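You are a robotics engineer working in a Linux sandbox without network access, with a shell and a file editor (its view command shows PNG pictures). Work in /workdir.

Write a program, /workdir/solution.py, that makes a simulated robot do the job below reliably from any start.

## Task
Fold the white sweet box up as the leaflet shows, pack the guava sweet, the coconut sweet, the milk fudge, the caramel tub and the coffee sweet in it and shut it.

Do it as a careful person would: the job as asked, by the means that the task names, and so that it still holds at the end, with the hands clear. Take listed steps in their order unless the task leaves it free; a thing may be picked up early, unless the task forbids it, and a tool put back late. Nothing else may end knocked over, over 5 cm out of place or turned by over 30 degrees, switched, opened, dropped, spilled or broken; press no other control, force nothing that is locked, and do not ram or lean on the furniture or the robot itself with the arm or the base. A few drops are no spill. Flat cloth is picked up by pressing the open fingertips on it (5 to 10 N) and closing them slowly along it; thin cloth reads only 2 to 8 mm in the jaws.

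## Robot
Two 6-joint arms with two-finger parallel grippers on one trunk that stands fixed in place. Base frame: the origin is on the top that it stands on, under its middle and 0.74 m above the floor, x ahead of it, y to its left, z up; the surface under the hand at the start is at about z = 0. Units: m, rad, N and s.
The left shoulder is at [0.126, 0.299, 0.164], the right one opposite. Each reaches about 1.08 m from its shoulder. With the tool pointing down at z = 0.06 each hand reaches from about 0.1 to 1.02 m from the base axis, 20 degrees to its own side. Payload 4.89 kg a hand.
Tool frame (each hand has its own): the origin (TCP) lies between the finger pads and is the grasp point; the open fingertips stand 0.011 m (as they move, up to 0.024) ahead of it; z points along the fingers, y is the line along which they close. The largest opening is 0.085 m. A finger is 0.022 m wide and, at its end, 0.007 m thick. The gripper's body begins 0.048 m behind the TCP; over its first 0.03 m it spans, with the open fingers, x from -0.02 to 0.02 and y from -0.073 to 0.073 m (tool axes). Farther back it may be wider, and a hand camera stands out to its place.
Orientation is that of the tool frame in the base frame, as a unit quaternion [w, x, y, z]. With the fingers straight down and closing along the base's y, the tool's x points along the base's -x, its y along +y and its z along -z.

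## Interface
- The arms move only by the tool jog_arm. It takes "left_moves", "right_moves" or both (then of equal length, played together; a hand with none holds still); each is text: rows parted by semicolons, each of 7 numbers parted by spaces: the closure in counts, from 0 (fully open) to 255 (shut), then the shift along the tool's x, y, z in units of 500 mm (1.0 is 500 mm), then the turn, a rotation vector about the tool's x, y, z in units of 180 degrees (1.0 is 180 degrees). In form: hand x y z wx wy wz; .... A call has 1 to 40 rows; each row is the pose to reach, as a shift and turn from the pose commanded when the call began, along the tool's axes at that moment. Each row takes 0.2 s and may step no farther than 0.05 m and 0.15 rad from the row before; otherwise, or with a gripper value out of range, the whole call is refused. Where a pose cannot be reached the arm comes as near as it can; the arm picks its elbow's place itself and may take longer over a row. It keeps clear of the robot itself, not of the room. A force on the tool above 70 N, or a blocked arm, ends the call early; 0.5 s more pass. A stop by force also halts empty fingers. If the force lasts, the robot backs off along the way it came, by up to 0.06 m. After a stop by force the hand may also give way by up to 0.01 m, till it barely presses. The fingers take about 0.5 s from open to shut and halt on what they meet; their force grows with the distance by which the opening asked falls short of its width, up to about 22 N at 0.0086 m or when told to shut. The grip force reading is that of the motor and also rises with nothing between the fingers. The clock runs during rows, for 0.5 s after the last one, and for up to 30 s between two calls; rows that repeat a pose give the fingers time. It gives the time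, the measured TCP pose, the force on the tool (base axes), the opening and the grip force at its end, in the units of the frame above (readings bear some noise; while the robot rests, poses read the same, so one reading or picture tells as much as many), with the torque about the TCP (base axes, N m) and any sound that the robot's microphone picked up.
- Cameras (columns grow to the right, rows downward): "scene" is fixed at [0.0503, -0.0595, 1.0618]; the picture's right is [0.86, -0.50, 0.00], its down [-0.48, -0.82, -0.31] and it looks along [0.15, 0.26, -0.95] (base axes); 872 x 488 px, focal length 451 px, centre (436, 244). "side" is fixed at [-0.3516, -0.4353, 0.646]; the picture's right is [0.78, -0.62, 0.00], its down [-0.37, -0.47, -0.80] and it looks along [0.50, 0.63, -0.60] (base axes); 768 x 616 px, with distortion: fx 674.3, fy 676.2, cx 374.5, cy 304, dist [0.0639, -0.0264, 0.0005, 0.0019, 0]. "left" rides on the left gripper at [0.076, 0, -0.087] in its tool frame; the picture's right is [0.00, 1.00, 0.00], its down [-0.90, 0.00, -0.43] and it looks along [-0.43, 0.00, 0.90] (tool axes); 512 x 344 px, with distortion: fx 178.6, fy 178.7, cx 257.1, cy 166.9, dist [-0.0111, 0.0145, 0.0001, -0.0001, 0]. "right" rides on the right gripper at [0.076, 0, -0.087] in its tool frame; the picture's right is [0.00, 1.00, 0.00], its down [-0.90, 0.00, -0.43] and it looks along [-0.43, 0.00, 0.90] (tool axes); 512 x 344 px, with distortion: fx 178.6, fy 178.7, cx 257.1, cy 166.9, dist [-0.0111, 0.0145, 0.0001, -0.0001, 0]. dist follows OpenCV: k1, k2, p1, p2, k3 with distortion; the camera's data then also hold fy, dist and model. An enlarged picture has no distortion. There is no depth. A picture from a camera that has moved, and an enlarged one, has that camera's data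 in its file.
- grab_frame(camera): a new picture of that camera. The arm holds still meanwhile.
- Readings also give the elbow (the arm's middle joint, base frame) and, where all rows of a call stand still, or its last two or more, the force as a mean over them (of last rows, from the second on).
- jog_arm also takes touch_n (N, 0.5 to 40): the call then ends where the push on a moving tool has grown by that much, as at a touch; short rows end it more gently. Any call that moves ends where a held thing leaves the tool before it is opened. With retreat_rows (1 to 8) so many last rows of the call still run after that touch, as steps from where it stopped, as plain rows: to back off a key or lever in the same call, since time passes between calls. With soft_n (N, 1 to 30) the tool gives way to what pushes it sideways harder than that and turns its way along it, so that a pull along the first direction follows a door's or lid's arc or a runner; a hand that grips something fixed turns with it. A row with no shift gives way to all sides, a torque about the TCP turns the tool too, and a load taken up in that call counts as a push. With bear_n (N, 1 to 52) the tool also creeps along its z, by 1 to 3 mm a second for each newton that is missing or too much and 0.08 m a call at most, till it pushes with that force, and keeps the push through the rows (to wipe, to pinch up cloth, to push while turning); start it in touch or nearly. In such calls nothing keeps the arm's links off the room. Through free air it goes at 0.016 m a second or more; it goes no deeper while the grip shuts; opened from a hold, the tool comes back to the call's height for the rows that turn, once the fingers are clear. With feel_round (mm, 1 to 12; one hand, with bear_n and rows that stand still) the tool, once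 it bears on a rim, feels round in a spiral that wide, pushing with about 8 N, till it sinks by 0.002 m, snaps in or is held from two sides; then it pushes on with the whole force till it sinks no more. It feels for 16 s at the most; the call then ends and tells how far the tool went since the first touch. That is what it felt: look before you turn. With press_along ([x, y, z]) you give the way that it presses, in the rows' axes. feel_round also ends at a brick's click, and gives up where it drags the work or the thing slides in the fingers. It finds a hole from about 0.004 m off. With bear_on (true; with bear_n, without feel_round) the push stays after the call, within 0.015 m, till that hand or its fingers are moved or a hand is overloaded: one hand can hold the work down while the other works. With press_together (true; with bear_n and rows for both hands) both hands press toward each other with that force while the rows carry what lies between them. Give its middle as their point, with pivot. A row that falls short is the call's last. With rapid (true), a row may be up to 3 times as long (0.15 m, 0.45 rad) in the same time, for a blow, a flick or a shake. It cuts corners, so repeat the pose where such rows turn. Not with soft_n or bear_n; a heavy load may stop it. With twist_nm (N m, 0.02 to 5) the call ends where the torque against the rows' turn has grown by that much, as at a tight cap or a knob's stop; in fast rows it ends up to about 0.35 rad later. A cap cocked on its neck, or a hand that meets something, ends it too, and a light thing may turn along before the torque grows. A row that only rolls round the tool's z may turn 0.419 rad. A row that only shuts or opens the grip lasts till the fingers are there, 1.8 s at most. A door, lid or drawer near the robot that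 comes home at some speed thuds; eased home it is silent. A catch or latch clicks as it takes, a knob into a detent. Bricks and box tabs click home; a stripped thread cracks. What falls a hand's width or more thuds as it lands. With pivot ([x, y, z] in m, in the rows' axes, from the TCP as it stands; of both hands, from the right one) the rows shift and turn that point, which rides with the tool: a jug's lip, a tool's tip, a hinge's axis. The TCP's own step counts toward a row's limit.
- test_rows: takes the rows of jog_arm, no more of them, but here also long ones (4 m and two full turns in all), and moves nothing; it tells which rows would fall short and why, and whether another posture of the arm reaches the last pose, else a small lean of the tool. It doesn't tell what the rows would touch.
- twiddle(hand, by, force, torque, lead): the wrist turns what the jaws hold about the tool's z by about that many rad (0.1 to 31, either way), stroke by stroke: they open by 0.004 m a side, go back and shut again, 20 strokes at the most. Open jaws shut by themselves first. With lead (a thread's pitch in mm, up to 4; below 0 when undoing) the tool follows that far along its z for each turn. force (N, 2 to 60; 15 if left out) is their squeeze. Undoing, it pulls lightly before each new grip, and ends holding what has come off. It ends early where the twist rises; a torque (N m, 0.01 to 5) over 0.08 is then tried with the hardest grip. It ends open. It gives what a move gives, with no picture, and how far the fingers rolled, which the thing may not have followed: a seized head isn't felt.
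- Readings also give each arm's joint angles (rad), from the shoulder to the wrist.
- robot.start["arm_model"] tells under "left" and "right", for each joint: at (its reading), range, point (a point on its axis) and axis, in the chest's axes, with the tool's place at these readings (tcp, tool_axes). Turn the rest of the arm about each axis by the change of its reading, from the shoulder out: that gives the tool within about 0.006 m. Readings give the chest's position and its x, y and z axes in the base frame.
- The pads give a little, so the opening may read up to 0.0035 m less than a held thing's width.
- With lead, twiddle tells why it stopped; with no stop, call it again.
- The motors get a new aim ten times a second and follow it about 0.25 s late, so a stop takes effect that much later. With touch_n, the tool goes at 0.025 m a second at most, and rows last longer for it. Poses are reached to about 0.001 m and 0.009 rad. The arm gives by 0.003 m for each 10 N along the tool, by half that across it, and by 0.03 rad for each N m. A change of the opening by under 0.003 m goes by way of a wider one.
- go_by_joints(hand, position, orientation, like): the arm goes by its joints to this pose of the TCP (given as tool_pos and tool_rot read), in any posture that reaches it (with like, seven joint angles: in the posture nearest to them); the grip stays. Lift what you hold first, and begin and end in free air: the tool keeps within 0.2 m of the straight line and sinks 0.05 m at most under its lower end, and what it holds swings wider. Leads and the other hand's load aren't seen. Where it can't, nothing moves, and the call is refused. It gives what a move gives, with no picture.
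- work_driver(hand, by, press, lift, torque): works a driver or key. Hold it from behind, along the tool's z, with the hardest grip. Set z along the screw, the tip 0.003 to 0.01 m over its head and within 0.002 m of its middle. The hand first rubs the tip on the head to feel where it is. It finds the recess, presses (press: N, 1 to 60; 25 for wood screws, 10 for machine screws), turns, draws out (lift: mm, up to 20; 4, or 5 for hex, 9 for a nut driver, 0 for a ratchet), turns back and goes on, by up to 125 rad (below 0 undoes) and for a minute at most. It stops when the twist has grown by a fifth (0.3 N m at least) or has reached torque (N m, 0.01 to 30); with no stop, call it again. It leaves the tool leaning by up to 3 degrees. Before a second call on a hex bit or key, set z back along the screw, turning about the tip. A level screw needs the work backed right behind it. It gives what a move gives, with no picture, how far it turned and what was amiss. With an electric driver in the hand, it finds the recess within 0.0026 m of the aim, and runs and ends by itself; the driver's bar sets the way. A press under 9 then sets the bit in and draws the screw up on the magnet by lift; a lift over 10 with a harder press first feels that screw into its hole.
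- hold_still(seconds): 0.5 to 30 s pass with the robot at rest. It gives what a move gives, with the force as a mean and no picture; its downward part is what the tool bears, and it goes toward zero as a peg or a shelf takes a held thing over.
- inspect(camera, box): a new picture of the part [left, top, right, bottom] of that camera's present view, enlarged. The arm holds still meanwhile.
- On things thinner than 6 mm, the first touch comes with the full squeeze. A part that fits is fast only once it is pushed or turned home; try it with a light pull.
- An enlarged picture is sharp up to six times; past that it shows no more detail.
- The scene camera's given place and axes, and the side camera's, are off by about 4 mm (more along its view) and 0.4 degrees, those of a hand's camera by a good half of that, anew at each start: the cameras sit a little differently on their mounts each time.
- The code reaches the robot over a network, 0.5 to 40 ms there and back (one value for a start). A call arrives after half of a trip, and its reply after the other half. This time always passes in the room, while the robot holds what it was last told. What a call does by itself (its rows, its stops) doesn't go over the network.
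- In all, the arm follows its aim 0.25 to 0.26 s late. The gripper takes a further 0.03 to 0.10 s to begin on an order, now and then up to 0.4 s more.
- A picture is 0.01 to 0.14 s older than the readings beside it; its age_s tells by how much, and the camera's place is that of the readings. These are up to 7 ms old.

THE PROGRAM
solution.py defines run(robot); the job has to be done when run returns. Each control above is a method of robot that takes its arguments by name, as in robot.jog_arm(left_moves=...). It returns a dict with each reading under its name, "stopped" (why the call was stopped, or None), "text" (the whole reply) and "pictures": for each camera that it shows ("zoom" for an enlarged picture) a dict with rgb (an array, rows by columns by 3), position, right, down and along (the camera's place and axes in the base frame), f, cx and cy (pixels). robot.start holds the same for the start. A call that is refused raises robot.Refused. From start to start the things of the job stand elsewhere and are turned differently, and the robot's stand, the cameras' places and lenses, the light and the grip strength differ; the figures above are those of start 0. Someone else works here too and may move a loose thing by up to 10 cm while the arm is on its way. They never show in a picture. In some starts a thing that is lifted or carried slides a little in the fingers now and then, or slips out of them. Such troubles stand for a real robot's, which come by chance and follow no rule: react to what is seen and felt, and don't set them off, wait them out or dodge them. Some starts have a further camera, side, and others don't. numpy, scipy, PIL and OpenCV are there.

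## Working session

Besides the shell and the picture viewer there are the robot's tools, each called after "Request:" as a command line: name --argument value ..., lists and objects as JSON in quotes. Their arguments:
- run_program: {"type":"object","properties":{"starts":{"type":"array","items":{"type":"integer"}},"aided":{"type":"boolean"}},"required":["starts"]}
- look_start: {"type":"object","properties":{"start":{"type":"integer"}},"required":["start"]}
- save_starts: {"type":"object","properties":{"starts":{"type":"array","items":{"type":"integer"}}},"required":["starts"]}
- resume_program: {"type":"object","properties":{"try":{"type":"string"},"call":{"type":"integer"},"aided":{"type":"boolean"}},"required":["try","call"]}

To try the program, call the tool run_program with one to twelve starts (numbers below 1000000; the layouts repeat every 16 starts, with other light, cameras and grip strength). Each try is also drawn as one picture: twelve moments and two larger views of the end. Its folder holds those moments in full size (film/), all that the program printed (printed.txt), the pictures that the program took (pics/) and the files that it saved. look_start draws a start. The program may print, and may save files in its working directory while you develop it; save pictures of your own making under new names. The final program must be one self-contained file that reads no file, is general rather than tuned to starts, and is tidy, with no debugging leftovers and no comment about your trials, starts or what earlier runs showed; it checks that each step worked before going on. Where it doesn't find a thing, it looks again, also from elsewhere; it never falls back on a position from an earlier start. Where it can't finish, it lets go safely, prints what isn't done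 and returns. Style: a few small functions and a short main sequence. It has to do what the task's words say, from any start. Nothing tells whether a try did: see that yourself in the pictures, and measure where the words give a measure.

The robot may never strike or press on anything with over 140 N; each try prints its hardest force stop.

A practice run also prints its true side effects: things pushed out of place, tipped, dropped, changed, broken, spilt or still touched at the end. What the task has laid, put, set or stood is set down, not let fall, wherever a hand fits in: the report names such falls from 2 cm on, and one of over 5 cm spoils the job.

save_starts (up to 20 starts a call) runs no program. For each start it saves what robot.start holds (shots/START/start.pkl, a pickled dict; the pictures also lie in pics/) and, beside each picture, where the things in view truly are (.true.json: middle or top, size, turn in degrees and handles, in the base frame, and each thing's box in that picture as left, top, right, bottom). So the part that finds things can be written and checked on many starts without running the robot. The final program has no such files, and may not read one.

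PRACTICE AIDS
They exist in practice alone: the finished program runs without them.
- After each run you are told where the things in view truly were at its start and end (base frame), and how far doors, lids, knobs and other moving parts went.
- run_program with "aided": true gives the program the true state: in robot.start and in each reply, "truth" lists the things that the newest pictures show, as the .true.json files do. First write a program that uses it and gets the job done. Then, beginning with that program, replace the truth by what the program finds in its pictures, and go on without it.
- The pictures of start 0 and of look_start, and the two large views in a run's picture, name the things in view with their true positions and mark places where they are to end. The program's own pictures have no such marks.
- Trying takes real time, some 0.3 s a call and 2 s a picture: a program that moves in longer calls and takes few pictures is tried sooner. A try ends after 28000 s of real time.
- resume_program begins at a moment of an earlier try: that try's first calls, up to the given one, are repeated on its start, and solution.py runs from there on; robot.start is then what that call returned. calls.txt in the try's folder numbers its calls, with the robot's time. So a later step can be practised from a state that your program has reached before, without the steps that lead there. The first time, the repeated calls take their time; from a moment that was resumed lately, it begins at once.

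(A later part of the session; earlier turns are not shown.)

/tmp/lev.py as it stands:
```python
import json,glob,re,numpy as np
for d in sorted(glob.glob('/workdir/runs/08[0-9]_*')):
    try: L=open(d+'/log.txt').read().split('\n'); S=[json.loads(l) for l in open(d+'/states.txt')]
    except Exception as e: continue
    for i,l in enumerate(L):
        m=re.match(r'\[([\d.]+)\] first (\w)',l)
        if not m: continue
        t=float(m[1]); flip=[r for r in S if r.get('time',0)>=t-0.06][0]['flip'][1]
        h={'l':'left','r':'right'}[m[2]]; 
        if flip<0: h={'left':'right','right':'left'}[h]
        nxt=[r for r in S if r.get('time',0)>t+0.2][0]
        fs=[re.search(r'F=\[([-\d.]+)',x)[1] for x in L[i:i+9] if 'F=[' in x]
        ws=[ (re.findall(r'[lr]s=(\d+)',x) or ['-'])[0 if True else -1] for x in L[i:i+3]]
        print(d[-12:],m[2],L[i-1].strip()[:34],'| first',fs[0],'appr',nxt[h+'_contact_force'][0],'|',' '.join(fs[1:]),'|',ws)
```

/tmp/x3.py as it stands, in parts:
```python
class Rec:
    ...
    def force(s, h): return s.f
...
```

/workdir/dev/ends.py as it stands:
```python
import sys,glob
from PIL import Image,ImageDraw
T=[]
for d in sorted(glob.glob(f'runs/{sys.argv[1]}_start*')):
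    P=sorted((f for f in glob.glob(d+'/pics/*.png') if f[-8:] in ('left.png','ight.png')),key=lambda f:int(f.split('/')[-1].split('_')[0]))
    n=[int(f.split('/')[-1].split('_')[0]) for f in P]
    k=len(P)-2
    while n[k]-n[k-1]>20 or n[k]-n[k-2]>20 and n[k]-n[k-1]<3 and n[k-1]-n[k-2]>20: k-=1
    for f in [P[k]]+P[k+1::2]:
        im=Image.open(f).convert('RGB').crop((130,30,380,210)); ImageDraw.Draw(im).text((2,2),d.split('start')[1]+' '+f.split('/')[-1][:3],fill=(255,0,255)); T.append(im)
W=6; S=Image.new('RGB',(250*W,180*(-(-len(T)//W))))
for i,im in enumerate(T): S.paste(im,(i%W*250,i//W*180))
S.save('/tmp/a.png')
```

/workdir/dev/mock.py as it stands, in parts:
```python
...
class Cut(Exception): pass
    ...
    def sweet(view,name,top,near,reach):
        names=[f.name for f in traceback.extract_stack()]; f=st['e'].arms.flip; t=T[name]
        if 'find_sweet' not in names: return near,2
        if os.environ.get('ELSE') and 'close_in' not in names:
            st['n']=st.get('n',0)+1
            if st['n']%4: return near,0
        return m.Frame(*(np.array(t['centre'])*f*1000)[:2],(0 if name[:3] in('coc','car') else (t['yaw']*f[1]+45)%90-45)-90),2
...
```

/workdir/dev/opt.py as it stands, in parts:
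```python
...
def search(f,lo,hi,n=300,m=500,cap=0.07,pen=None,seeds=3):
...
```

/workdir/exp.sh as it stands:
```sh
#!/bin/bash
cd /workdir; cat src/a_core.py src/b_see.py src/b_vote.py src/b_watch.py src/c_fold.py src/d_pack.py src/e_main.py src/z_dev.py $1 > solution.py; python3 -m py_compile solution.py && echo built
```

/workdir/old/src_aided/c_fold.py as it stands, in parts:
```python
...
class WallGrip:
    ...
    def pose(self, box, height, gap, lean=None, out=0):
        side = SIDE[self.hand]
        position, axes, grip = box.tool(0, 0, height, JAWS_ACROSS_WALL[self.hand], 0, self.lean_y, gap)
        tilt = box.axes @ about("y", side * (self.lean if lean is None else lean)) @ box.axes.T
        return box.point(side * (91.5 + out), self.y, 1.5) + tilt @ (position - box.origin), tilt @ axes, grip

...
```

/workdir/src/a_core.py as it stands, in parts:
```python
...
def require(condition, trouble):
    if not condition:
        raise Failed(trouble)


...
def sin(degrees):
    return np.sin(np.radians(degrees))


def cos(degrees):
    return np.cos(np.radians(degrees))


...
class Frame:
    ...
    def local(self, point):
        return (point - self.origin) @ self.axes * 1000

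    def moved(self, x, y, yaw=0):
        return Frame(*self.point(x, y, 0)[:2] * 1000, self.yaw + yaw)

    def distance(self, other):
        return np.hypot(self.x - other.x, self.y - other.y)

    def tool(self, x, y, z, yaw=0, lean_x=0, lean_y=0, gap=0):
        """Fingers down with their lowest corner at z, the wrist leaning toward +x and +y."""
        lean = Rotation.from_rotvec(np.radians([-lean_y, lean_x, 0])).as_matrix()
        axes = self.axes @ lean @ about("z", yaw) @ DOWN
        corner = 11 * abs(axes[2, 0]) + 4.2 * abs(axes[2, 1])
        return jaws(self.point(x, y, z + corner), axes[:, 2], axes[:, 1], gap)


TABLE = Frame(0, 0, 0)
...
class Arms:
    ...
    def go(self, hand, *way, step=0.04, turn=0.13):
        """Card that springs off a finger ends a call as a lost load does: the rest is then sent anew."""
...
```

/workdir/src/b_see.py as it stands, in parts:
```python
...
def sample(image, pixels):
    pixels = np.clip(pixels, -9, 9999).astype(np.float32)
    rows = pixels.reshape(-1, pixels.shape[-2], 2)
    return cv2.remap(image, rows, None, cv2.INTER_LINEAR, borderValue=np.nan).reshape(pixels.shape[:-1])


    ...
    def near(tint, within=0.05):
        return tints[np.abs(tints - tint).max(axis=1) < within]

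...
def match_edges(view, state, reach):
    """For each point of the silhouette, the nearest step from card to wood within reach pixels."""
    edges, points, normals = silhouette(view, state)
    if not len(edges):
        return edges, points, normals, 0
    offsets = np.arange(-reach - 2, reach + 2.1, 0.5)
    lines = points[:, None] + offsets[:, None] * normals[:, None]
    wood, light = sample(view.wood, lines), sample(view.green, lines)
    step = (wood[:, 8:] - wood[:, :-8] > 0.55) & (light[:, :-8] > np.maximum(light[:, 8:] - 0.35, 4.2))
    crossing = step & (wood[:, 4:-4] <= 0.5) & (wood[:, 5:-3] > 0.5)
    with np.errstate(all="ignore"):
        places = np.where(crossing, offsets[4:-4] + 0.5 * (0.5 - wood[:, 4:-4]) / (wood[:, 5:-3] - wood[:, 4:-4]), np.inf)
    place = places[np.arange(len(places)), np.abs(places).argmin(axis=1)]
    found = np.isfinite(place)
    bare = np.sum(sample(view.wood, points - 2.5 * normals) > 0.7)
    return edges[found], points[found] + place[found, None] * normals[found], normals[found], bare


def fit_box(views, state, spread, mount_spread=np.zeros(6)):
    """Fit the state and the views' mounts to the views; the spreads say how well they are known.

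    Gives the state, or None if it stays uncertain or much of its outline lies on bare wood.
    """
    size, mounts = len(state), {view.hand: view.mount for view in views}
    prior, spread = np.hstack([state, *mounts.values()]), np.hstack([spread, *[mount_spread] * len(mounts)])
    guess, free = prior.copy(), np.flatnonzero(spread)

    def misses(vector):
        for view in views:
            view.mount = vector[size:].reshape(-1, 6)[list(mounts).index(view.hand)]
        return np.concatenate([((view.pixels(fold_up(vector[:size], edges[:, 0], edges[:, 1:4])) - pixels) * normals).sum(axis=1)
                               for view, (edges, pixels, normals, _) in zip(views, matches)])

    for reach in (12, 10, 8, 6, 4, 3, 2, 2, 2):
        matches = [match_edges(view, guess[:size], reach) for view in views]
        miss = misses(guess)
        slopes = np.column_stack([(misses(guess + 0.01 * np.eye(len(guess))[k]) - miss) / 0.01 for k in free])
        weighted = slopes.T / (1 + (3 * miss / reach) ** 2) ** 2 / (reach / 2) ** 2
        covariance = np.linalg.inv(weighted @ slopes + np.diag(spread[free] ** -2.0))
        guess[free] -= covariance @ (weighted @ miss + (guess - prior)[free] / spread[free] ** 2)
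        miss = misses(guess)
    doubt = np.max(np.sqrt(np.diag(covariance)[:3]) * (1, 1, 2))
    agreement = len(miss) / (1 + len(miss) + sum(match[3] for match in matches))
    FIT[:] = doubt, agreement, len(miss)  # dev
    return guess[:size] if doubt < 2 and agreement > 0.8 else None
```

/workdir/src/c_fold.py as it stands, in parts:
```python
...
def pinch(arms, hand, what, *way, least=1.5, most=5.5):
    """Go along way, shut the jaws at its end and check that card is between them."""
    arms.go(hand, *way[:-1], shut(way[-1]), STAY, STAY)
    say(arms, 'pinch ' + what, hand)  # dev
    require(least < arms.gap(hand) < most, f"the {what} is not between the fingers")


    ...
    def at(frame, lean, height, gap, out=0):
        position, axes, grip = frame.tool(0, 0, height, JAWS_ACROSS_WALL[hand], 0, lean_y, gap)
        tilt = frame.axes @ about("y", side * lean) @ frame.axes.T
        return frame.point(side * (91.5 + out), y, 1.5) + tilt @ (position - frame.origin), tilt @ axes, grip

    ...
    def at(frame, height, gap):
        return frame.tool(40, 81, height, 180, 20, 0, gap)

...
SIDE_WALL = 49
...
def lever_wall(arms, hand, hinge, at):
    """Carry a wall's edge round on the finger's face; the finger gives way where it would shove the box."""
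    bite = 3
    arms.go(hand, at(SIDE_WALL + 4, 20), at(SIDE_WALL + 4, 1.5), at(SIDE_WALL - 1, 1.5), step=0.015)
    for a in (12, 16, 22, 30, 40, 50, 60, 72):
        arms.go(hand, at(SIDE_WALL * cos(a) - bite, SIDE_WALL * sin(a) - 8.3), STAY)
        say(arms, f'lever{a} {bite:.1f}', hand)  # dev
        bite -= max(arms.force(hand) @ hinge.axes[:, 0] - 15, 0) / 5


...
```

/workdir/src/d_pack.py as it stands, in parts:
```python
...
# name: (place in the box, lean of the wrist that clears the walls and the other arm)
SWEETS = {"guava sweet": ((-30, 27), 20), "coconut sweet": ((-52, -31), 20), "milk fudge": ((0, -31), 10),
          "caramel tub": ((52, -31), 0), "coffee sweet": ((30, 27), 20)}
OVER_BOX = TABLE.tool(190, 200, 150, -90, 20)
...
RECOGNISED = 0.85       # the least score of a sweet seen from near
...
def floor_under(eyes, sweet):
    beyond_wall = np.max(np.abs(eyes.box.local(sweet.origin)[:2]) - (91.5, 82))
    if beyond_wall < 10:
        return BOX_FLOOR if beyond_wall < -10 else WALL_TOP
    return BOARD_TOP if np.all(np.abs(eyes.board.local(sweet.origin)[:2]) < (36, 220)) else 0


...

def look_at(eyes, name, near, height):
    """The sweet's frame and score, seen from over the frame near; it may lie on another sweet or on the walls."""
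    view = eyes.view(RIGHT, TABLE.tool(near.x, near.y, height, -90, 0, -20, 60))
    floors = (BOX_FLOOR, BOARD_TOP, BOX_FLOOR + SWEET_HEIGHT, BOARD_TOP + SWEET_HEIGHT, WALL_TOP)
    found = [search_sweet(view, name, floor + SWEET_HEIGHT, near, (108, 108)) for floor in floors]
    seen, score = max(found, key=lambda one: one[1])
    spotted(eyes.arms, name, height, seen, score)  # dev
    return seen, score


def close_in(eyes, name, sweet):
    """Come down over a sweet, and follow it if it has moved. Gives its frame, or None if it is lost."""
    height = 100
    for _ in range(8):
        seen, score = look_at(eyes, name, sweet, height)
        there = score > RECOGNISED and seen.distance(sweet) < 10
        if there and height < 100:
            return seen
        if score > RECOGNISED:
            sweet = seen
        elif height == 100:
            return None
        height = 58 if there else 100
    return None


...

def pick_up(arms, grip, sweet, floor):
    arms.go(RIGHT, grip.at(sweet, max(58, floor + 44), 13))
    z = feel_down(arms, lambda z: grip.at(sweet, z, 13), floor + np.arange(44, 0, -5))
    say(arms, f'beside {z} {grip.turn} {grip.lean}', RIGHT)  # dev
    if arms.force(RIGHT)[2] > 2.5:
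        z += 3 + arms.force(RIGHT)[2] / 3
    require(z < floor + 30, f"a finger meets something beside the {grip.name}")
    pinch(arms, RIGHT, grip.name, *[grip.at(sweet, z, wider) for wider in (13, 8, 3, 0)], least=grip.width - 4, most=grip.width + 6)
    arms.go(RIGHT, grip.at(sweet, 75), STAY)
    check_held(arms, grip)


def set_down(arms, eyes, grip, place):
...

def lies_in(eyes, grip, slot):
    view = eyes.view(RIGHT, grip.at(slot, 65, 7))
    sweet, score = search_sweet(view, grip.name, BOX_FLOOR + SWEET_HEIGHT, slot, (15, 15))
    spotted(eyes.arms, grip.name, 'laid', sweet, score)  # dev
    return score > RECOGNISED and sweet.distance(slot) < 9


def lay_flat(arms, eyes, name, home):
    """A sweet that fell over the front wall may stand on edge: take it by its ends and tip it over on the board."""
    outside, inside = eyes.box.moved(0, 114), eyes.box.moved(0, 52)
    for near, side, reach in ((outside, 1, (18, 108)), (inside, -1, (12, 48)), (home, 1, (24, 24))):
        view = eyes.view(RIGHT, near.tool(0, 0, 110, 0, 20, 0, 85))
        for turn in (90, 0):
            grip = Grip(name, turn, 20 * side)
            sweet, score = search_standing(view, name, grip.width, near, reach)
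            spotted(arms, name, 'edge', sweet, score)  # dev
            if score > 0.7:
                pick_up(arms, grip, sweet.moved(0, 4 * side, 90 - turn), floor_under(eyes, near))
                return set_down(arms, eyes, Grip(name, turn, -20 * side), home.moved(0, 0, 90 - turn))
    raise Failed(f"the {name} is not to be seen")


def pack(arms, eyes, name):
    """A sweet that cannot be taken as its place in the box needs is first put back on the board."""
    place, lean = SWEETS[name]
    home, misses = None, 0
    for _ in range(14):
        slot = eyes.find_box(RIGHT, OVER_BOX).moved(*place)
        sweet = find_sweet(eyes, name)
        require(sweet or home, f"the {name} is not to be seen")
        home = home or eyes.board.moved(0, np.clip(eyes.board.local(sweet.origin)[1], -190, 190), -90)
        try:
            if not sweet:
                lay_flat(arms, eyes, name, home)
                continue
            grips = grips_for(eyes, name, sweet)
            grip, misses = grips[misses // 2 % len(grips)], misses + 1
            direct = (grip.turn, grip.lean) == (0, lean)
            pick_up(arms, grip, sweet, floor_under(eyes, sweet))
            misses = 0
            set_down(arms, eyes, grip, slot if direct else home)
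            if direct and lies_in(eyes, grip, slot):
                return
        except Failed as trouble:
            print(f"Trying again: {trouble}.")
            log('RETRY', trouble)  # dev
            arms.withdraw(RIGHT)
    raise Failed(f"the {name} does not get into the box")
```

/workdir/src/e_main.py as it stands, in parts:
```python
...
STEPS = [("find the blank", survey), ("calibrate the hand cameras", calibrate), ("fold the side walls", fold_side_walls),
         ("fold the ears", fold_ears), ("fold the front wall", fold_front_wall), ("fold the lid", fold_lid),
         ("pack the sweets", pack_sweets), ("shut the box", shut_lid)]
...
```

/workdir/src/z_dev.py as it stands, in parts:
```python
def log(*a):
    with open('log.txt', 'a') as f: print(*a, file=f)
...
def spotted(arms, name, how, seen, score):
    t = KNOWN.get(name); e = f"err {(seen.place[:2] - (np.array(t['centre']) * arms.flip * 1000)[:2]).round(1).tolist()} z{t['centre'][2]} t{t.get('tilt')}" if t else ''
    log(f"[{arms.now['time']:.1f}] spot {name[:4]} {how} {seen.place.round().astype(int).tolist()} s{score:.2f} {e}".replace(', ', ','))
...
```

```bash
cd /workdir; cp -r src old/src_084; python3 - <<'E'
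def rep(f,a,b):
    s=open(f).read(); assert s.count(a)==1,(f,a); open(f,'w').write(s.replace(a,b))
rep('src/b_see.py',"    bare = np.sum(sample(view.wood, points - 2.5 * normals) > 0.7)\n",
 "    bare = np.sum(np.minimum(*[sample(view.wood, points - k * normals) for k in (2.5, 5)]) > 0.7)      # cut edges are brown too\n")
rep('src/b_see.py',"agreement > 0.8 else","agreement > 0.85 else")
rep('src/c_fold.py',"""    bite = 3
    arms.go(hand, at(SIDE_WALL + 4, 20), at(SIDE_WALL + 4, 1.5), at(SIDE_WALL - 1, 1.5), step=0.015)
""","""    arms.go(hand, at(SIDE_WALL + 4, 20), at(SIDE_WALL + 4, 1.5), at(SIDE_WALL - 1, 1.5), step=0.015)
    bite = 3 - max(arms.force(hand) @ hinge.axes[:, 0] - 5, 0) / 3.5
""")
rep('src/d_pack.py','''def look_at(eyes, name, near, height):
    """The sweet's frame and score, seen from over the frame near; it may lie on another sweet or on the walls."""
    view = eyes.view(RIGHT, TABLE.tool(near.x, near.y, height, -90, 0, -20, 60))
''','''def look_at(eyes, name, near, pose):
    """The frame and score of a sweet round the frame near; it may lie on another sweet or on the walls."""
    view = eyes.view(RIGHT, pose)
''')
rep('src/d_pack.py',"spotted(eyes.arms, name, height, seen, score)","spotted(eyes.arms, name, int(pose[0][2] * 1000), seen, score)")
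rep('src/d_pack.py',"look_at(eyes, name, sweet, height)","look_at(eyes, name, sweet, TABLE.tool(sweet.x, sweet.y, height, -90, 0, -20, 60))")
rep('src/d_pack.py','''def pick_up(arms, grip, sweet, floor):
''','''def straddle(arms, grip, sweet, floor):
    """Lower the open fingers on both sides of the sweet. Gives their height."""
''')
rep('src/d_pack.py','''beside the {grip.name}")
    pinch(''','''beside the {grip.name}")
    return z


def pick_up(arms, grip, sweet, z):
    pinch(''')
rep('src/d_pack.py','''                pick_up(arms, grip, sweet.moved(0, 4 * side, 90 - turn), floor_under(eyes, near))
''','''                sweet = sweet.moved(0, 4 * side, 90 - turn)
                pick_up(arms, grip, sweet, straddle(arms, grip, sweet, floor_under(eyes, near)))
''')
rep('src/d_pack.py','''            pick_up(arms, grip, sweet, floor_under(eyes, sweet))
''','''            z = straddle(arms, grip, sweet, floor_under(eyes, sweet))
            seen, _ = look_at(eyes, name, sweet, grip.at(sweet, z, 13))
            require(seen.distance(sweet) < 10, f"the {name} has moved")
            pick_up(arms, grip, sweet, z)
''')
E
./exp.sh
```

```text
built
```

Request:
run_program --starts '[202,305,332,41]' --aided true

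```text
start 202: the program ran to its end; ended at 680 s after 419 calls; force stops 0; side effects: none; picture: runs/085_start202/film.png
truly, at the start (base frame, m): white sweet box middle [0.114, 0.175, 0.002], turned 179.0 degrees; guava sweet middle [0.315, 0.35, 0.018], turned -86.0 degrees; white sweet box inside top [0.114, 0.173, 0.003], turned 179.0 degrees; coconut sweet middle [0.315, 0.26, 0.018], turned -90.0 degrees; milk fudge middle [0.315, 0.17, 0.018], turned -96.0 degrees; caramel tub middle [0.315, 0.08, 0.018], turned -90.0 degrees; coffee sweet middle [0.315, -0.01, 0.018], turned -87.0 degrees; sweet box leaflet middle [0.511, 0.136, 0.133], turned -93.0 degrees; yellow face cloth middle [0.356, 0.663, 0.02], its own corners [[0.258, 0.677, 0.003], [0.335, 0.605, 0.003], [0.529, 0.682, 0.003], [0.325, 0.773, 0.005]], 34% lying open; sweets board middle [0.315, 0.17, 0.005], turned -90.0 degrees; white sweet box left back ear middle [0.228, 0.065, 0.002], turned to 0.0 degrees (shut 90.0, open 0.0); white sweet box left lid wing middle [0.217, -0.042, 0.002], turned to 0.0 degrees (shut 90.0, open 0.0); white sweet box left side middle [0.23, 0.173, 0.002], turned to 0.0 degrees (shut 90.0, open 0.0)
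truly, at the end (base frame, m): white sweet box middle [0.083, 0.196, 0.002], turned 90.0 degrees; guava sweet middle [0.113, 0.225, 0.012], turned -93.0 degrees; white sweet box inside top [0.082, 0.196, 0.003], turned 90.0 degrees; coconut sweet middle [0.051, 0.25, 0.012], turned -85.0 degrees; milk fudge middle [0.051, 0.196, 0.012], turned -90.0 degrees; caramel tub middle [0.051, 0.145, 0.012], turned -90.0 degrees; coffee sweet middle [0.109, 0.166, 0.012], turned -90.0 degrees; white sweet box wall top middle [0.165, 0.195, 0.051], turned to 88.7 degrees (shut 90.0, open 0.0); white sweet box lid flap middle [0.156, 0.195, 0.031], turned to 87.1 degrees (shut 90.0, open 0.0); white sweet box front wall middle [0.168, 0.195, 0.026], turned to 89.4 degrees (shut 90.0, open 0.0); white sweet box inner wall middle [0.161, 0.195, 0.027], turned to 90.5 degrees (shut 90.0, open 0.0); white sweet box back wall middle [-0.002, 0.197, 0.026], turned to 87.4 degrees (shut 90.0, open 0.0); white sweet box right front ear middle [0.165, 0.257, 0.026], turned to 89.6 degrees (shut 90.0, open 0.0); white sweet box left front ear middle [0.164, 0.133, 0.026], turned to 89.6 degrees (shut 90.0, open 0.0); white sweet box lid middle [0.076, 0.196, 0.051], turned to 92.5 degrees (shut 90.0, open 0.0); white sweet box right back ear middle [0.003, 0.26, 0.026], turned to 89.5 degrees (shut 90.0, open 0.0)
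truly, parts that move: white sweet box left back ear turns from 90 (shut) to 0 (open) degrees: 0 at the start, -78.9 to 172 on the way, 89.4 at the end; white sweet box left lid wing turns from 90 (shut) to 0 (open) degrees: 0 at the start, 0 to 172 on the way, 101.4 at the end; white sweet box left side turns from 90 (shut) to 0 (open) degrees: 0 at the start, 0 to 161.2 on the way, 90.3 at the end; white sweet box lid flap turns from 90 (shut) to 0 (open) degrees: 0 at the start, -40.5 to 104.1 on the way, 87.1 at the end; white sweet box lid turns from 90 (shut) to 0 (open) degrees: 0 at the start, -1.3 to 92.5 on the way, 92.5 at the end; white sweet box back wall turns from 90 (shut) to 0 (open) degrees: -0 at the start, -0.5 to 90.5 on the way, 87.4 at the end; white sweet box left front ear turns from 90 (shut) to 0 (open) degrees: -0 at the start, -78.8 to 172 on the way, 89.6 at the end; white sweet box front wall turns from 90 (shut) to 0 (open) degrees: -0 at the start, -0 to 90.6 on the way, 89.4 at the end
The box is folded, packed and shut.

start 305: the program ran to its end; ended at 702 s after 438 calls; force stops 0; side effects: none; picture: runs/085_start305/film.png
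truly, at the start (base frame, m): white sweet box middle [0.097, 0.189, 0.002], turned 177.0 degrees; guava sweet middle [0.315, 0.298, 0.018], turned -89.0 degrees; white sweet box inside top [0.097, 0.188, 0.003], turned 177.0 degrees; coconut sweet middle [0.311, 0.208, 0.018], turned -93.0 degrees; milk fudge middle [0.307, 0.118, 0.018], turned -99.0 degrees; caramel tub middle [0.302, 0.028, 0.018], turned -93.0 degrees; coffee sweet middle [0.298, -0.062, 0.018], turned -90.0 degrees; sweet box leaflet middle [0.509, 0.083, 0.133], turned -88.0 degrees; yellow face cloth middle [0.356, 0.613, 0.02], its own corners [[0.258, 0.627, 0.003], [0.335, 0.556, 0.003], [0.529, 0.632, 0.003], [0.325, 0.723, 0.005]], 34% lying open; sweets board middle [0.307, 0.118, 0.005], turned -93.0 degrees
truly, at the end (base frame, m): white sweet box middle [0.083, 0.196, 0.002], turned 90.0 degrees; guava sweet middle [0.113, 0.226, 0.012], turned -91.0 degrees; white sweet box inside top [0.082, 0.196, 0.003], turned 90.0 degrees; coconut sweet middle [0.051, 0.246, 0.012], turned -93.0 degrees; milk fudge middle [0.05, 0.197, 0.012], turned -90.0 degrees; caramel tub middle [0.049, 0.142, 0.012], turned -92.0 degrees; coffee sweet middle [0.109, 0.164, 0.012], turned -90.0 degrees; white sweet box wall top middle [0.164, 0.196, 0.051], turned to 86.3 degrees (shut 90.0, open 0.0); white sweet box lid flap middle [0.156, 0.196, 0.03], turned to 87.2 degrees (shut 90.0, open 0.0); white sweet box front wall middle [0.168, 0.196, 0.026], turned to 89.4 degrees (shut 90.0, open 0.0); white sweet box inner wall middle [0.16, 0.196, 0.027], turned to 92.8 degrees (shut 90.0, open 0.0); white sweet box back wall middle [-0.002, 0.197, 0.026], turned to 87.5 degrees (shut 90.0, open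 0.0); white sweet box right front ear middle [0.165, 0.257, 0.025], turned to 89.6 degrees (shut 90.0, open 0.0); white sweet box left front ear middle [0.164, 0.134, 0.026], turned to 89.6 degrees (shut 90.0, open 0.0); white sweet box lid middle [0.076, 0.196, 0.051], turned to 92.4 degrees (shut 90.0, open 0.0); white sweet box right back ear middle [0.003, 0.26, 0.025], turned to 89.5 degrees (shut 90.0, open 0.0)
truly, parts that move: white sweet box left lid wing turns from 90 (shut) to 0 (open) degrees: 0 at the start, 0 to 172 on the way, 135.8 at the end; white sweet box lid flap turns from 90 (shut) to 0 (open) degrees: 0 at the start, -38.7 to 102.3 on the way, 87.2 at the end; white sweet box lid turns from 90 (shut) to 0 (open) degrees: 0 at the start, -1.7 to 92.4 on the way, 92.4 at the end; white sweet box left back ear turns from 90 (shut) to 0 (open) degrees: 0 at the start, -78.9 to 172 on the way, 89.5 at the end; white sweet box left side turns from 90 (shut) to 0 (open) degrees: 0 at the start, 0 to 161 on the way, 90.4 at the end; white sweet box left front ear turns from 90 (shut) to 0 (open) degrees: -0 at the start, -78.9 to 172 on the way, 89.6 at the end; white sweet box front wall turns from 90 (shut) to 0 (open) degrees: -0 at the start, -0.1 to 90.6 on the way, 89.4 at the end; white sweet box back wall turns from 90 (shut) to 0 (open) degrees: -0 at the start, -1.3 to 90.5 on the way, 87.5 at the end
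Trying again: the lid does not go home.
The box is folded, packed and shut.

start 332: the program ran to its end; ended at 677 s after 417 calls; force stops 0; side effects: none; picture: runs/085_start332/film.png
truly, at the start (base frame, m): white sweet box middle [0.085, 0.176, 0.002], turned -179.0 degrees; guava sweet middle [0.299, 0.297, 0.018], turned -86.0 degrees; white sweet box inside top [0.085, 0.175, 0.003], turned -179.0 degrees; coconut sweet middle [0.299, 0.207, 0.018], turned -90.0 degrees; milk fudge middle [0.298, 0.117, 0.018], turned -96.0 degrees; caramel tub middle [0.298, 0.027, 0.018], turned -90.0 degrees; coffee sweet middle [0.298, -0.063, 0.018], turned -87.0 degrees; sweet box leaflet middle [0.513, 0.045, 0.133], turned -73.0 degrees; sweets board middle [0.298, 0.117, 0.005], turned -90.0 degrees; white sweet box left back ear middle [0.203, 0.07, 0.002], turned to 0.0 degrees (shut 90.0, open 0.0); yellow face cloth middle [0.356, 0.613, 0.02], its own corners [[0.258, 0.627, 0.003], [0.335, 0.555, 0.003], [0.529, 0.632, 0.003], [0.325, 0.723, 0.005]], 34% lying open; white sweet box left lid wing middle [0.195, -0.037, 0.002], turned to 0.0 degrees (shut 90.0, open 0.0); white sweet box left side middle [0.202, 0.178, 0.002], turned to 0.0 degrees (shut 90.0, open 0.0); white sweet box left front ear middle [0.2, 0.288, 0.002], turned to -0.0 degrees (shut 90.0, open 0.0); white sweet box back wall middle [0.087, 0.068, 0.002], turned to -0.0 degrees (shut 90.0, open 0.0); white sweet box lid middle [0.089, -0.036, 0.002], turned to 0.0 degrees (shut 90.0, open 0.0)
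truly, at the end (base frame, m): white sweet box middle [0.082, 0.196, 0.002], turned 90.0 degrees; guava sweet middle [0.114, 0.224, 0.012], turned -95.0 degrees; white sweet box inside top [0.08, 0.196, 0.003], turned 90.0 degrees; coconut sweet middle [0.049, 0.247, 0.012], turned -90.0 degrees; milk fudge middle [0.05, 0.196, 0.012], turned -90.0 degrees; caramel tub middle [0.049, 0.143, 0.012], turned -90.0 degrees; coffee sweet middle [0.107, 0.164, 0.012], turned -90.0 degrees; white sweet box wall top middle [0.163, 0.196, 0.051], turned to 89.4 degrees (shut 90.0, open 0.0); white sweet box lid flap middle [0.154, 0.196, 0.031], turned to 87.2 degrees (shut 90.0, open 0.0); white sweet box front wall middle [0.166, 0.196, 0.026], turned to 89.4 degrees (shut 90.0, open 0.0); white sweet box inner wall middle [0.159, 0.196, 0.027], turned to 89.8 degrees (shut 90.0, open 0.0); white sweet box back wall middle [-0.003, 0.196, 0.026], turned to 87.5 degrees (shut 90.0, open 0.0); white sweet box left front ear middle [0.163, 0.134, 0.026], turned to 89.6 degrees (shut 90.0, open 0.0); white sweet box lid middle [0.075, 0.196, 0.051], turned to 92.4 degrees (shut 90.0, open 0.0); white sweet box right back ear middle [0.001, 0.26, 0.026], turned to 89.5 degrees (shut 90.0, open 0.0); white sweet box left back ear middle [0.001, 0.132, 0.026], turned to 89.4 degrees (shut 90.0, open 0.0)
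truly, parts that move: white sweet box left back ear turns from 90 (shut) to 0 (open) degrees: 0 at the start, -78.9 to 172 on the way, 89.4 at the end; white sweet box left lid wing turns from 90 (shut) to 0 (open) degrees: 0 at the start, 0 to 172 on the way, 101.6 at the end; white sweet box left side turns from 90 (shut) to 0 (open) degrees: 0 at the start, 0 to 161.3 on the way, 90.2 at the end; white sweet box left front ear turns from 90 (shut) to 0 (open) degrees: -0 at the start, -78.9 to 172 on the way, 89.6 at the end; white sweet box back wall turns from 90 (shut) to 0 (open) degrees: -0 at the start, -0.4 to 90.5 on the way, 87.5 at the end; white sweet box lid turns from 90 (shut) to 0 (open) degrees: 0 at the start, -1.6 to 92.4 on the way, 92.4 at the end; white sweet box lid flap turns from 90 (shut) to 0 (open) degrees: 0 at the start, -40.2 to 103 on the way, 87.2 at the end; white sweet box front wall turns from 90 (shut) to 0 (open) degrees: -0 at the start, -0 to 90.6 on the way, 89.4 at the end
The box is folded, packed and shut.

start 41: the program ran to its end; ended at 693 s after 424 calls; force stops 0; side effects: none; picture: runs/085_start41/film.png
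truly, at the start (base frame, m): white sweet box middle [0.047, -0.157, 0.002], turned 180.0 degrees; guava sweet middle [0.281, 0.044, 0.018], turned -88.0 degrees; white sweet box inside top [0.047, -0.158, 0.003], turned 180.0 degrees; coconut sweet middle [0.278, -0.046, 0.018], turned -92.0 degrees; milk fudge middle [0.275, -0.136, 0.018], turned -98.0 degrees; caramel tub middle [0.271, -0.226, 0.018], turned -92.0 degrees; coffee sweet middle [0.268, -0.316, 0.018], turned -89.0 degrees; sweet box leaflet middle [0.44, -0.147, 0.133], turned -89.0 degrees; sweets board middle [0.275, -0.136, 0.005], turned -92.0 degrees; red sock middle [0.295, -0.603, 0.008], its own corners (two of the hem, then the upper outer ends) [[0.153, -0.571, 0.012], [0.289, -0.669, 0.008], [0.446, -0.591, 0.011], [0.418, -0.542, 0.016]], the middle of its top edge [0.266, -0.599, 0.006], 100% lying open; white sweet box left front ear middle [0.164, -0.048, 0.002], turned to -0.0 degrees (shut 90.0, open 0.0); red sock middle [0.295, -0.599, 0.002], its own corners (two of the hem, then the upper outer ends) [[0.152, -0.567, 0.004], [0.289, -0.666, 0.002], [0.447, -0.588, 0.003], [0.417, -0.536, 0.006]], the middle of its top edge [0.266, -0.595, 0.001], 100% lying open; white sweet box left side middle [0.163, -0.158, 0.002], turned to 0.0 degrees (shut 90.0, open 0.0); white sweet box left back ear middle [0.162, -0.266, 0.002], turned to 0.0 degrees (shut 90.0, open 0.0); white sweet box wall top middle [0.048, -0.02, 0.002], turned to -0.0 degrees (shut 90.0, open 0.0); white sweet box inner wall middle [0.048, 0.007, 0.002], turned to 0.0 degrees (shut 90.0, open 0.0)
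truly, at the end (base frame, m): white sweet box middle [0.082, -0.195, 0.002], turned 90.0 degrees; guava sweet middle [0.112, -0.223, 0.012], turned -88.0 degrees; white sweet box inside top [0.081, -0.195, 0.003], turned 90.0 degrees; coconut sweet middle [0.05, -0.247, 0.012], turned -91.0 degrees; milk fudge middle [0.05, -0.194, 0.012], turned -91.0 degrees; caramel tub middle [0.05, -0.144, 0.012], turned -92.0 degrees; coffee sweet middle [0.108, -0.163, 0.012], turned -90.0 degrees; white sweet box wall top middle [0.163, -0.195, 0.051], turned to 88.5 degrees (shut 90.0, open 0.0); white sweet box lid flap middle [0.155, -0.195, 0.029], turned to 86.8 degrees (shut 90.0, open 0.0); white sweet box front wall middle [0.167, -0.195, 0.026], turned to 89.4 degrees (shut 90.0, open 0.0); white sweet box inner wall middle [0.159, -0.195, 0.027], turned to 90.6 degrees (shut 90.0, open 0.0); white sweet box left front ear middle [0.163, -0.257, 0.026], turned to 89.6 degrees (shut 90.0, open 0.0); white sweet box back wall middle [-0.003, -0.195, 0.026], turned to 87.5 degrees (shut 90.0, open 0.0); white sweet box right front ear middle [0.163, -0.133, 0.026], turned to 89.6 degrees (shut 90.0, open 0.0); white sweet box lid middle [0.075, -0.195, 0.05], turned to 92.9 degrees (shut 90.0, open 0.0); white sweet box left back ear middle [0.001, -0.259, 0.026], turned to 89.4 degrees (shut 90.0, open 0.0)
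truly, parts that move: white sweet box left front ear turns from 90 (shut) to 0 (open) degrees: -0 at the start, -78.9 to 172 on the way, 89.6 at the end; white sweet box left side turns from 90 (shut) to 0 (open) degrees: 0 at the start, 0 to 161.5 on the way, 90.2 at the end; white sweet box left back ear turns from 90 (shut) to 0 (open) degrees: 0 at the start, -78.8 to 172 on the way, 89.4 at the end; white sweet box wall top turns from 90 (shut) to 0 (open) degrees: -0 at the start, -0 to 97.6 on the way, 88.5 at the end; white sweet box inner wall turns from 90 (shut) to 0 (open) degrees: 0 at the start, 0 to 108.8 on the way, 90.6 at the end; white sweet box left lid wing turns from 90 (shut) to 0 (open) degrees: 0 at the start, 0 to 172 on the way, 101.7 at the end; white sweet box back wall turns from 90 (shut) to 0 (open) degrees: -0 at the start, -0 to 90.6 on the way, 87.5 at the end; white sweet box front wall turns from 90 (shut) to 0 (open) degrees: -0 at the start, -0 to 90.6 on the way, 89.4 at the end
The box is folded, packed and shut.
```

```bash
cd /workdir; awk '/STEP 7/{p=1} p' runs/085_start305/log.txt | cut -c1-230 | sed 's/lbe=[-0-9]*; //; s/lfe=[-0-9]*; //; s/rbe=[-0-9]*; //; s/rfe=[-0-9]*; //; s/iw=[-0-9]*; //; s/; wt=[-0-9]*//'; for s in 202 305 332 41; do grep -h "spot" runs/085_start$s/log.txt | awk '$4+0>0 && $4+0<50 {print $3,$6,$8}' | tr '\n' ';'; echo; done
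```

```text
[607.8] STEP 7
[609.6] see shut_lid [81,196,-90] d0.2 q1.00 n232 err [-2.2,0.1,-0.1]
[614.5] fence r: p=[188,195,43] F=[0.0,-0.6,-0.2] w=0.0 || BOX [79,196,2] -90 t0; fw=89; lf=55; ls=90; rs=91
[618.2] s(45,0,100) l: p=[-136,198,107] F=[-0.9,-0.3,-0.2] w=0.0 || BOX [79,196,2] -90 t0; fw=89; l=7; lf=55; llw=102; rlw=102
[621.9] s(90,37,91) l: p=[28,197,135] F=[-1.4,-0.8,0.6] w=0.0 || BOX [79,196,2] -90 t0; fw=89; l=37; lf=55; llw=102; rlw=102
[623.0] s(90,47,84) l: p=[35,196,120] F=[-0.2,0.5,0.8] w=0.0 || BOX [79,196,2] -90 t0; bw=90; fw=89; l=47; llw=102; rlw=102
[624.4] s(90,66,70) l: p=[39,196,95] F=[-0.1,0.6,2.3] w=0.0 || BOX [79,196,2] -90 t0; bw=90; fw=89; l=66; lf=55; llw=102
[629.8] on lid r: p=[133,195,123] F=[0.2,-0.1,1.2] w=57.2 || BOX [79,196,2] -90 t0; bw=90; fw=89; l=66; lf=55; llw=102; rlw=102
[632.8] v(23,60,67) r: p=[134,195,119] F=[0.7,0.9,0.4] w=57.2 || BOX [80,196,2] -90 t0; bw=90; fw=89; l=66; lf=59; llw=102
[634.2] v(22,70,60) r: p=[139,195,116] F=[0.8,0.0,1.1] w=48.4 || BOX [80,196,2] -90 t0; bw=90; fw=89; l=69; lf=65
[635.5] v(21,82,51) r: p=[144,195,115] F=[2.1,-0.4,1.1] w=40.6 || BOX [80,196,2] -90 t0; bw=90; fw=89; l=70; lf=75
[636.8] v(20,95,43) r: p=[147,196,110] F=[2.9,-0.5,1.3] w=36.0 || BOX [81,196,2] -90 t0; bw=89; fw=89; l=73; lf=88
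[638.1] v(19,111) r: p=[148,195,106] F=[4.2,0.0,1.9] w=31.2 || BOX [81,196,2] -90 t0; bw=87; fw=89; l=75; lf=101
[639.2] v(16,111) r: p=[150,195,98] F=[3.6,0.6,1.2] w=31.2 || BOX [81,196,2] -90 t0; bw=87; fw=89; l=78; lf=102
[640.4] v(13,111) r: p=[153,196,90] F=[4.0,0.1,-0.4] w=31.2 || BOX [81,196,2] -90 t0; bw=87; fw=89; l=81; lf=102
[641.5] v(11.5,111) r: p=[154,196,87] F=[3.6,-0.2,2.2] w=31.2 || BOX [81,196,2] -90 t0; bw=87; fw=89; l=82; lf=102
[644.9] press5 r: p=[128,196,98] F=[-2.1,-0.7,22.3] w=0.0 || BOX [82,197,2] -90 t0; bw=88; fw=89; l=83; lf=93
RETRY the lid does not go home
[652.7] end r: p=[127,195,172] F=[-0.3,0.2,-0.6] w=19.7 || BOX [82,196,2] -90 t0; bw=87; fw=89; l=88; lf=90; llw=124
hidden [0.08 0.51 0.22 0.09 0.09]
[654.0] see shut_lid/is_shut [81,196,-90] d0.2 q1.00 n351 err [-1.3,0.3,-0.4]
shut [86.6 88.8 88. ]
[656.0] see shut_lid [81,196,-90] d0.2 q0.95 n232 err [-1.2,0.4,-0.4]
[660.9] fence r: p=[190,195,41] F=[-0.3,0.0,1.1] w=0.0 || BOX [80,196,2] -90 t0; bw=87; fw=89; l=88; lf=90
[664.0] s(45,30,22) l: p=[-70,198,61] F=[0.0,1.0,0.7] w=0.0 || BOX [80,196,2] -90 t0; bw=87; fw=89; lf=90
[665.5] s(70,53,18) l: p=[-34,198,72] F=[-0.1,-0.7,-0.7] w=0.0 || BOX [80,196,2] -90 t0; bw=87; fw=89; lf=90
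[666.6] s(90,62,18) l: p=[-10,197,74] F=[0.7,-0.7,0.0] w=0.0 || BOX [80,196,2] -90 t0; bw=87; fw=89; lf=90
[672.1] on lid r: p=[133,197,122] F=[-0.5,-1.1,-0.7] w=57.7 || BOX [80,196,2] -90 t0; bw=87; fw=89; l=88; lf=90
[675.1] v(23,60,67) r: p=[134,196,118] F=[-0.1,0.0,-0.7] w=56.8 || BOX [83,196,2] -90 t0; bw=87; fw=89; l=88; lf=90
[676.4] v(22,70,60) r: p=[140,195,117] F=[-0.5,-0.4,0.1] w=47.8 || BOX [83,196,2] -90 t0; bw=87; fw=89; l=88; lf=90
[677.7] v(21,82,51) r: p=[144,196,113] F=[0.6,0.4,0.2] w=40.7 || BOX [83,196,2] -90 t0; bw=87; fw=89; l=88; lf=90
[679.0] v(20,95,43) r: p=[146,196,110] F=[0.5,0.4,-0.1] w=35.8 || BOX [83,196,2] -90 t0; bw=87; fw=89; l=88; lf=90
[680.4] v(19,111) r: p=[146,195,106] F=[0.9,-0.5,-0.2] w=30.7 || BOX [83,196,2] -90 t0; bw=87; fw=89; l=88; lf=90
[681.5] v(16,111) r: p=[149,195,98] F=[-0.1,0.9,0.5] w=30.7 || BOX [83,196,2] -90 t0; bw=87; fw=89; l=88; lf=90
[682.6] v(13,111) r: p=[151,195,90] F=[-0.3,0.4,2.1] w=30.7 || BOX [83,196,2] -90 t0; bw=87; fw=89; l=90; lf=89
[683.7] v(11.5,111) r: p=[152,195,85] F=[0.7,-0.2,2.2] w=30.7 || BOX [83,196,2] -90 t0; bw=88; fw=89; l=92; lf=88
[687.1] press5 r: p=[129,196,86] F=[-0.2,0.9,-0.3] w=0.0 || BOX [83,196,2] -90 t0; bw=88; fw=89; l=92; lf=88
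[688.0] press2 r: p=[129,196,80] F=[0.0,-0.1,0.9] w=0.0 || BOX [83,196,2] -90 t0; bw=88; fw=89; l=92; lf=88
[689.0] press0 r: p=[128,196,76] F=[0.4,-1.2,2.7] w=0.0 || BOX [83,196,2] -90 t0; bw=88; fw=89; l=92; lf=87
[697.1] off r: p=[128,196,165] F=[0.3,0.2,-0.9] w=0.0 || BOX [83,196,2] -90 t0; bw=88; fw=89; l=92; lf=87; llw=136
[700.6] end r: p=[128,196,165] F=[0.5,-0.2,0.4] w=0.0 || BOX [83,196,2] -90 t0; bw=88; fw=89; l=92; lf=87; llw=136
hidden [0.07 0.47 0.3  0.06 0.06]
[701.9] see shut_lid/is_shut [81,196,-90] d0.2 q1.00 n354 err [-1.6,-0.1,-0.5]
shut [87.1 93.2 88. ]
guav s1.85 [-1.2,1.0];coco s1.82 [-0.9,1.0];milk s1.49 [-1.2,-2.3];cara s1.69 [-1.2,0.3];coff s1.70 [-1.2,1.0];
guav s1.81 [-1.2,0.0];coco s1.80 [-1.2,0.0];milk s1.54 [-1.9,-2.7];cara s1.66 [-0.9,-0.3];coff s1.74 [-1.6,0.7];
guav s1.90 [-1.0,0.7];coco s1.82 [-1.7,0.7];milk s1.52 [-0.7,-0.0];cara s1.69 [-1.3,0.3];coff s1.74 [-1.3,0.7];
guav s1.80 [0.1,1.0];coco s1.75 [-0.6,1.0];milk s1.75 [-0.6,1.0];cara s1.53 [0.4,0.0];coff s1.76 [-0.2,1.0];
```

```bash
cd /workdir; sed -i "s/08\[0-9\]_/085_/" /tmp/lev.py; python3 /tmp/lev.py; for s in 202 305 332 41; do grep -h " see " runs/085_start$s/log.txt | grep -o "q[01]\.[0-9]*" | sort | head -4 | tr '\n' ' '; echo; done; python3 dev/ends.py 085
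```

```text
085_start202 l edge 0.4 r -3.1 f 11.6 z -2.7 | first -10.8 appr -4.3 | -12.5 -13.4 -15.1 -15.2 -15.6 -16.2 -14.4 -8.0 | ['32', '6', '11']
085_start202 r edge 1.1 r -3.2 f 8.0 z -0.3 | first 9.6 appr 2.8 | 9.8 10.3 10.8 13.1 15.0 11.8 9.6 7.7 | ['30', '6', '9']
085_start305 l edge -0.2 r -3.0 f 11.5 z -2.7 | first -9.4 appr -18.0 | -15.1 -15.1 -15.3 -16.0 -17.9 -15.1 -10.8 -7.8 | ['31', '6', '11']
085_start305 r edge 1.9 r -1.5 f 11.3 z -1.5 | first 10.5 appr 2.6 | 9.2 9.2 11.3 13.3 14.8 13.9 12.2 6.9 | ['29', '6', '11']
085_start332 l edge -0.7 r -3.9 f 10.5 z -2.7 | first -9.6 appr -2.4 | -12.3 -13.8 -13.0 -14.8 -16.8 -14.2 -13.3 -8.5 | ['32', '7', '10']
085_start332 r edge 1.8 r -1.5 f 9.4 z -0.3 | first 10.0 appr 1.9 | 11.5 11.3 11.9 13.2 15.1 13.2 11.3 8.2 | ['31', '6', '9']
/085_start41 l edge -0.2 r -3.0 f 10.8 z -0.3 | first 0.3 appr -5.7 | -14.7 -15.5 -14.1 -15.8 -14.6 -11.8 -13.8 -8.8 | ['7', '7', '10']
/085_start41 l edge 0.8 r -1.5 f 10.2 z -0.3 | first 0.4 appr -6.3 | -13.7 -15.2 -17.2 -14.8 -14.9 -14.4 -12.6 -7.9 | ['4', '6', '9']
q0.99 q0.99 q0.99 q0.99 
q0.90 q0.90 q0.91 q0.94 
q0.94 q0.97 q0.99 q0.99 
q0.94 q0.95 q0.95 q0.95 
```

```bash
cd /workdir; cat > /tmp/laid.py <<'E'
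import glob,re,json,numpy as np
P={'guav':(-30,27),'coco':(-52,-31),'milk':(0,-31),'cara':(52,-31),'coff':(30,27)}
D={k:[] for k in P}
for f in sorted(glob.glob('/workdir/runs/06[4-9]_*/log.txt')+glob.glob('/workdir/runs/07[0-4]_*/log.txt')+glob.glob('/workdir/runs/08*/log.txt')):
    box=None
    for l in open(f):
        m=re.search(r'see pack_sweets/pack \[(.*?)\].*?(err \[(.*?)\])?$',l.strip())
        if m: box=np.array(eval(m[1]),float); tb=box-np.array(eval(m[3])) if m[3] else None
        m=re.search(r'spot (\w+) laid \[(.*?)\] s([\d.]+)( err \[(.*?)\] z([\d.]+))?',l)
        if m and box is not None and float(m[3])>0.85:
            p=np.array(eval(m[2]),float)[:2]
            def loc(p,b):
                a=np.radians(b[2]); d=p-b[:2]; return np.array([d@[np.cos(a),np.sin(a)],d@[-np.sin(a),np.cos(a)]])-P[m[1]]
            t=loc(p-np.array(eval(m[5])),tb) if m[5] and tb is not None else [np.nan]*2
            D[m[1]].append([*loc(p,box),*t,float(m[3])])
for k,v in D.items():
    v=np.array(v); print(k,len(v)); print('  seen x',np.sort(v[:,0]).round(0).astype(int).tolist()); t=v[np.isfinite(v[:,2]),2]; print('  true x',np.sort(t).round(1).tolist()); print('  y',np.percentile(v[:,1],(0,50,100)).round(1),'score',v[:,4].min())
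E
python3 /tmp/laid.py | sed 's/, /,/g'
```

```text
guav 19
  seen x [-3,-2,-1,-1,-1,0,0,0,0,0,0,0,1,1,1,1,1,1,2]
  true x [-3.4,-1.9,-1.3,-1.1,-0.6,-0.3,-0.0,0.0,0.1,0.3,0.3,0.4,0.4,0.6,0.7,0.9,1.1,1.2,2.0]
  y [-1.  1.  5.] score 1.57
coco 19
  seen x [-3,-1,0,0,0,0,0,1,1,1,1,1,1,1,1,2,2,2,4]
  true x [-2.6,-1.8,-1.0,-0.3,-0.0,0.0,0.1,0.3,0.6,0.6,0.9,1.0,1.1,1.3,1.4,1.6,1.7,1.8,2.7]
  y [-3. -1.  1.] score 1.0
milk 19
  seen x [-2,-1,-1,-1,0,0,0,0,0,0,1,1,1,1,2,2,2,3,5]
  true x [-1.9,-1.6,-0.6,-0.0,-0.0,0.0,0.0,0.0,0.1,0.3,0.3,0.4,0.4,1.4,1.7,1.7,1.7,2.0,2.3]
  y [-2. -1.  1.] score 1.02
cara 19
  seen x [-2,-2,-2,-1,-1,-1,0,0,0,0,0,1,1,1,1,1,2,2,5]
  true x [-2.7,-2.7,-2.6,-2.3,-1.3,-1.3,-1.3,-0.7,-0.7,-0.7,-0.5,-0.3,0.0,0.3,0.4,0.7,1.7,2.0,6.0]
  y [-3. -1.  2.] score 1.34
coff 16
  seen x [-14,-2,-1,-1,-1,0,0,0,1,1,1,1,1,1,2,3]
  true x [-20.4,-1.7,-1.7,-0.8,-0.3,-0.0,0.6,0.6,0.7,0.7,1.3,1.7,2.3,2.3,2.3,2.4]
  y [-2.   0.3  5. ] score 1.06
```

View /tmp/a.png

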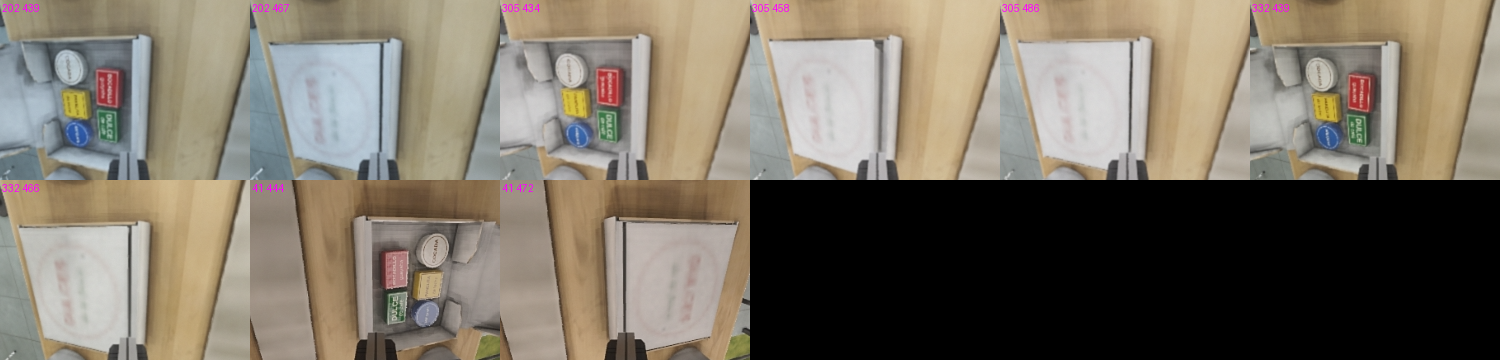

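```bash
cd /workdir; python3 - <<'E'
def rep(f,a,b):
    s=open(f).read(); assert s.count(a)==1,(f,a); open(f,'w').write(s.replace(a,b))
rep('src/d_pack.py','((-52, -31), 20)','((-50, -31), 20)')
rep('src/d_pack.py','((52, -31), 0)','((50, -31), 0)')
rep('src/d_pack.py','''def lies_in(eyes, grip, slot):
''','''def lies_in(eyes, grip, slot, play):
    """The play is sideways, where the lid's wings come down close beside the sweets."""
''')
rep('src/d_pack.py',"return score > RECOGNISED and sweet.distance(slot) < 9","return score > RECOGNISED and np.all(np.abs(slot.local(sweet.origin)[:2]) < (play, 9))")
rep('src/d_pack.py',"    for _ in range(14):","    for attempt in range(14):")
rep('src/d_pack.py',"lies_in(eyes, grip, slot):\n                return","lies_in(eyes, grip, slot, 3.5 + attempt / 3):\n                return")
E
cat > /tmp/x11.py <<'E'

SWEETS["coconut sweet"] = ((-45, -31), 20); SWEETS["caramel tub"] = ((44, -31), 0)
STEPS[7:] = []
E
./exp.sh /tmp/x11.py; grep STEP runs/085_start332/log.txt | tail -2; t=$(grep "STEP 6" runs/085_start332/log.txt | tr -d '[]' | awk '{print $1}'); grep " $t s" runs/085_start332/calls.txt
```

```text
built
[417.5] STEP 6
[624.1] STEP 7
203 417.5 s jog_arm
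```

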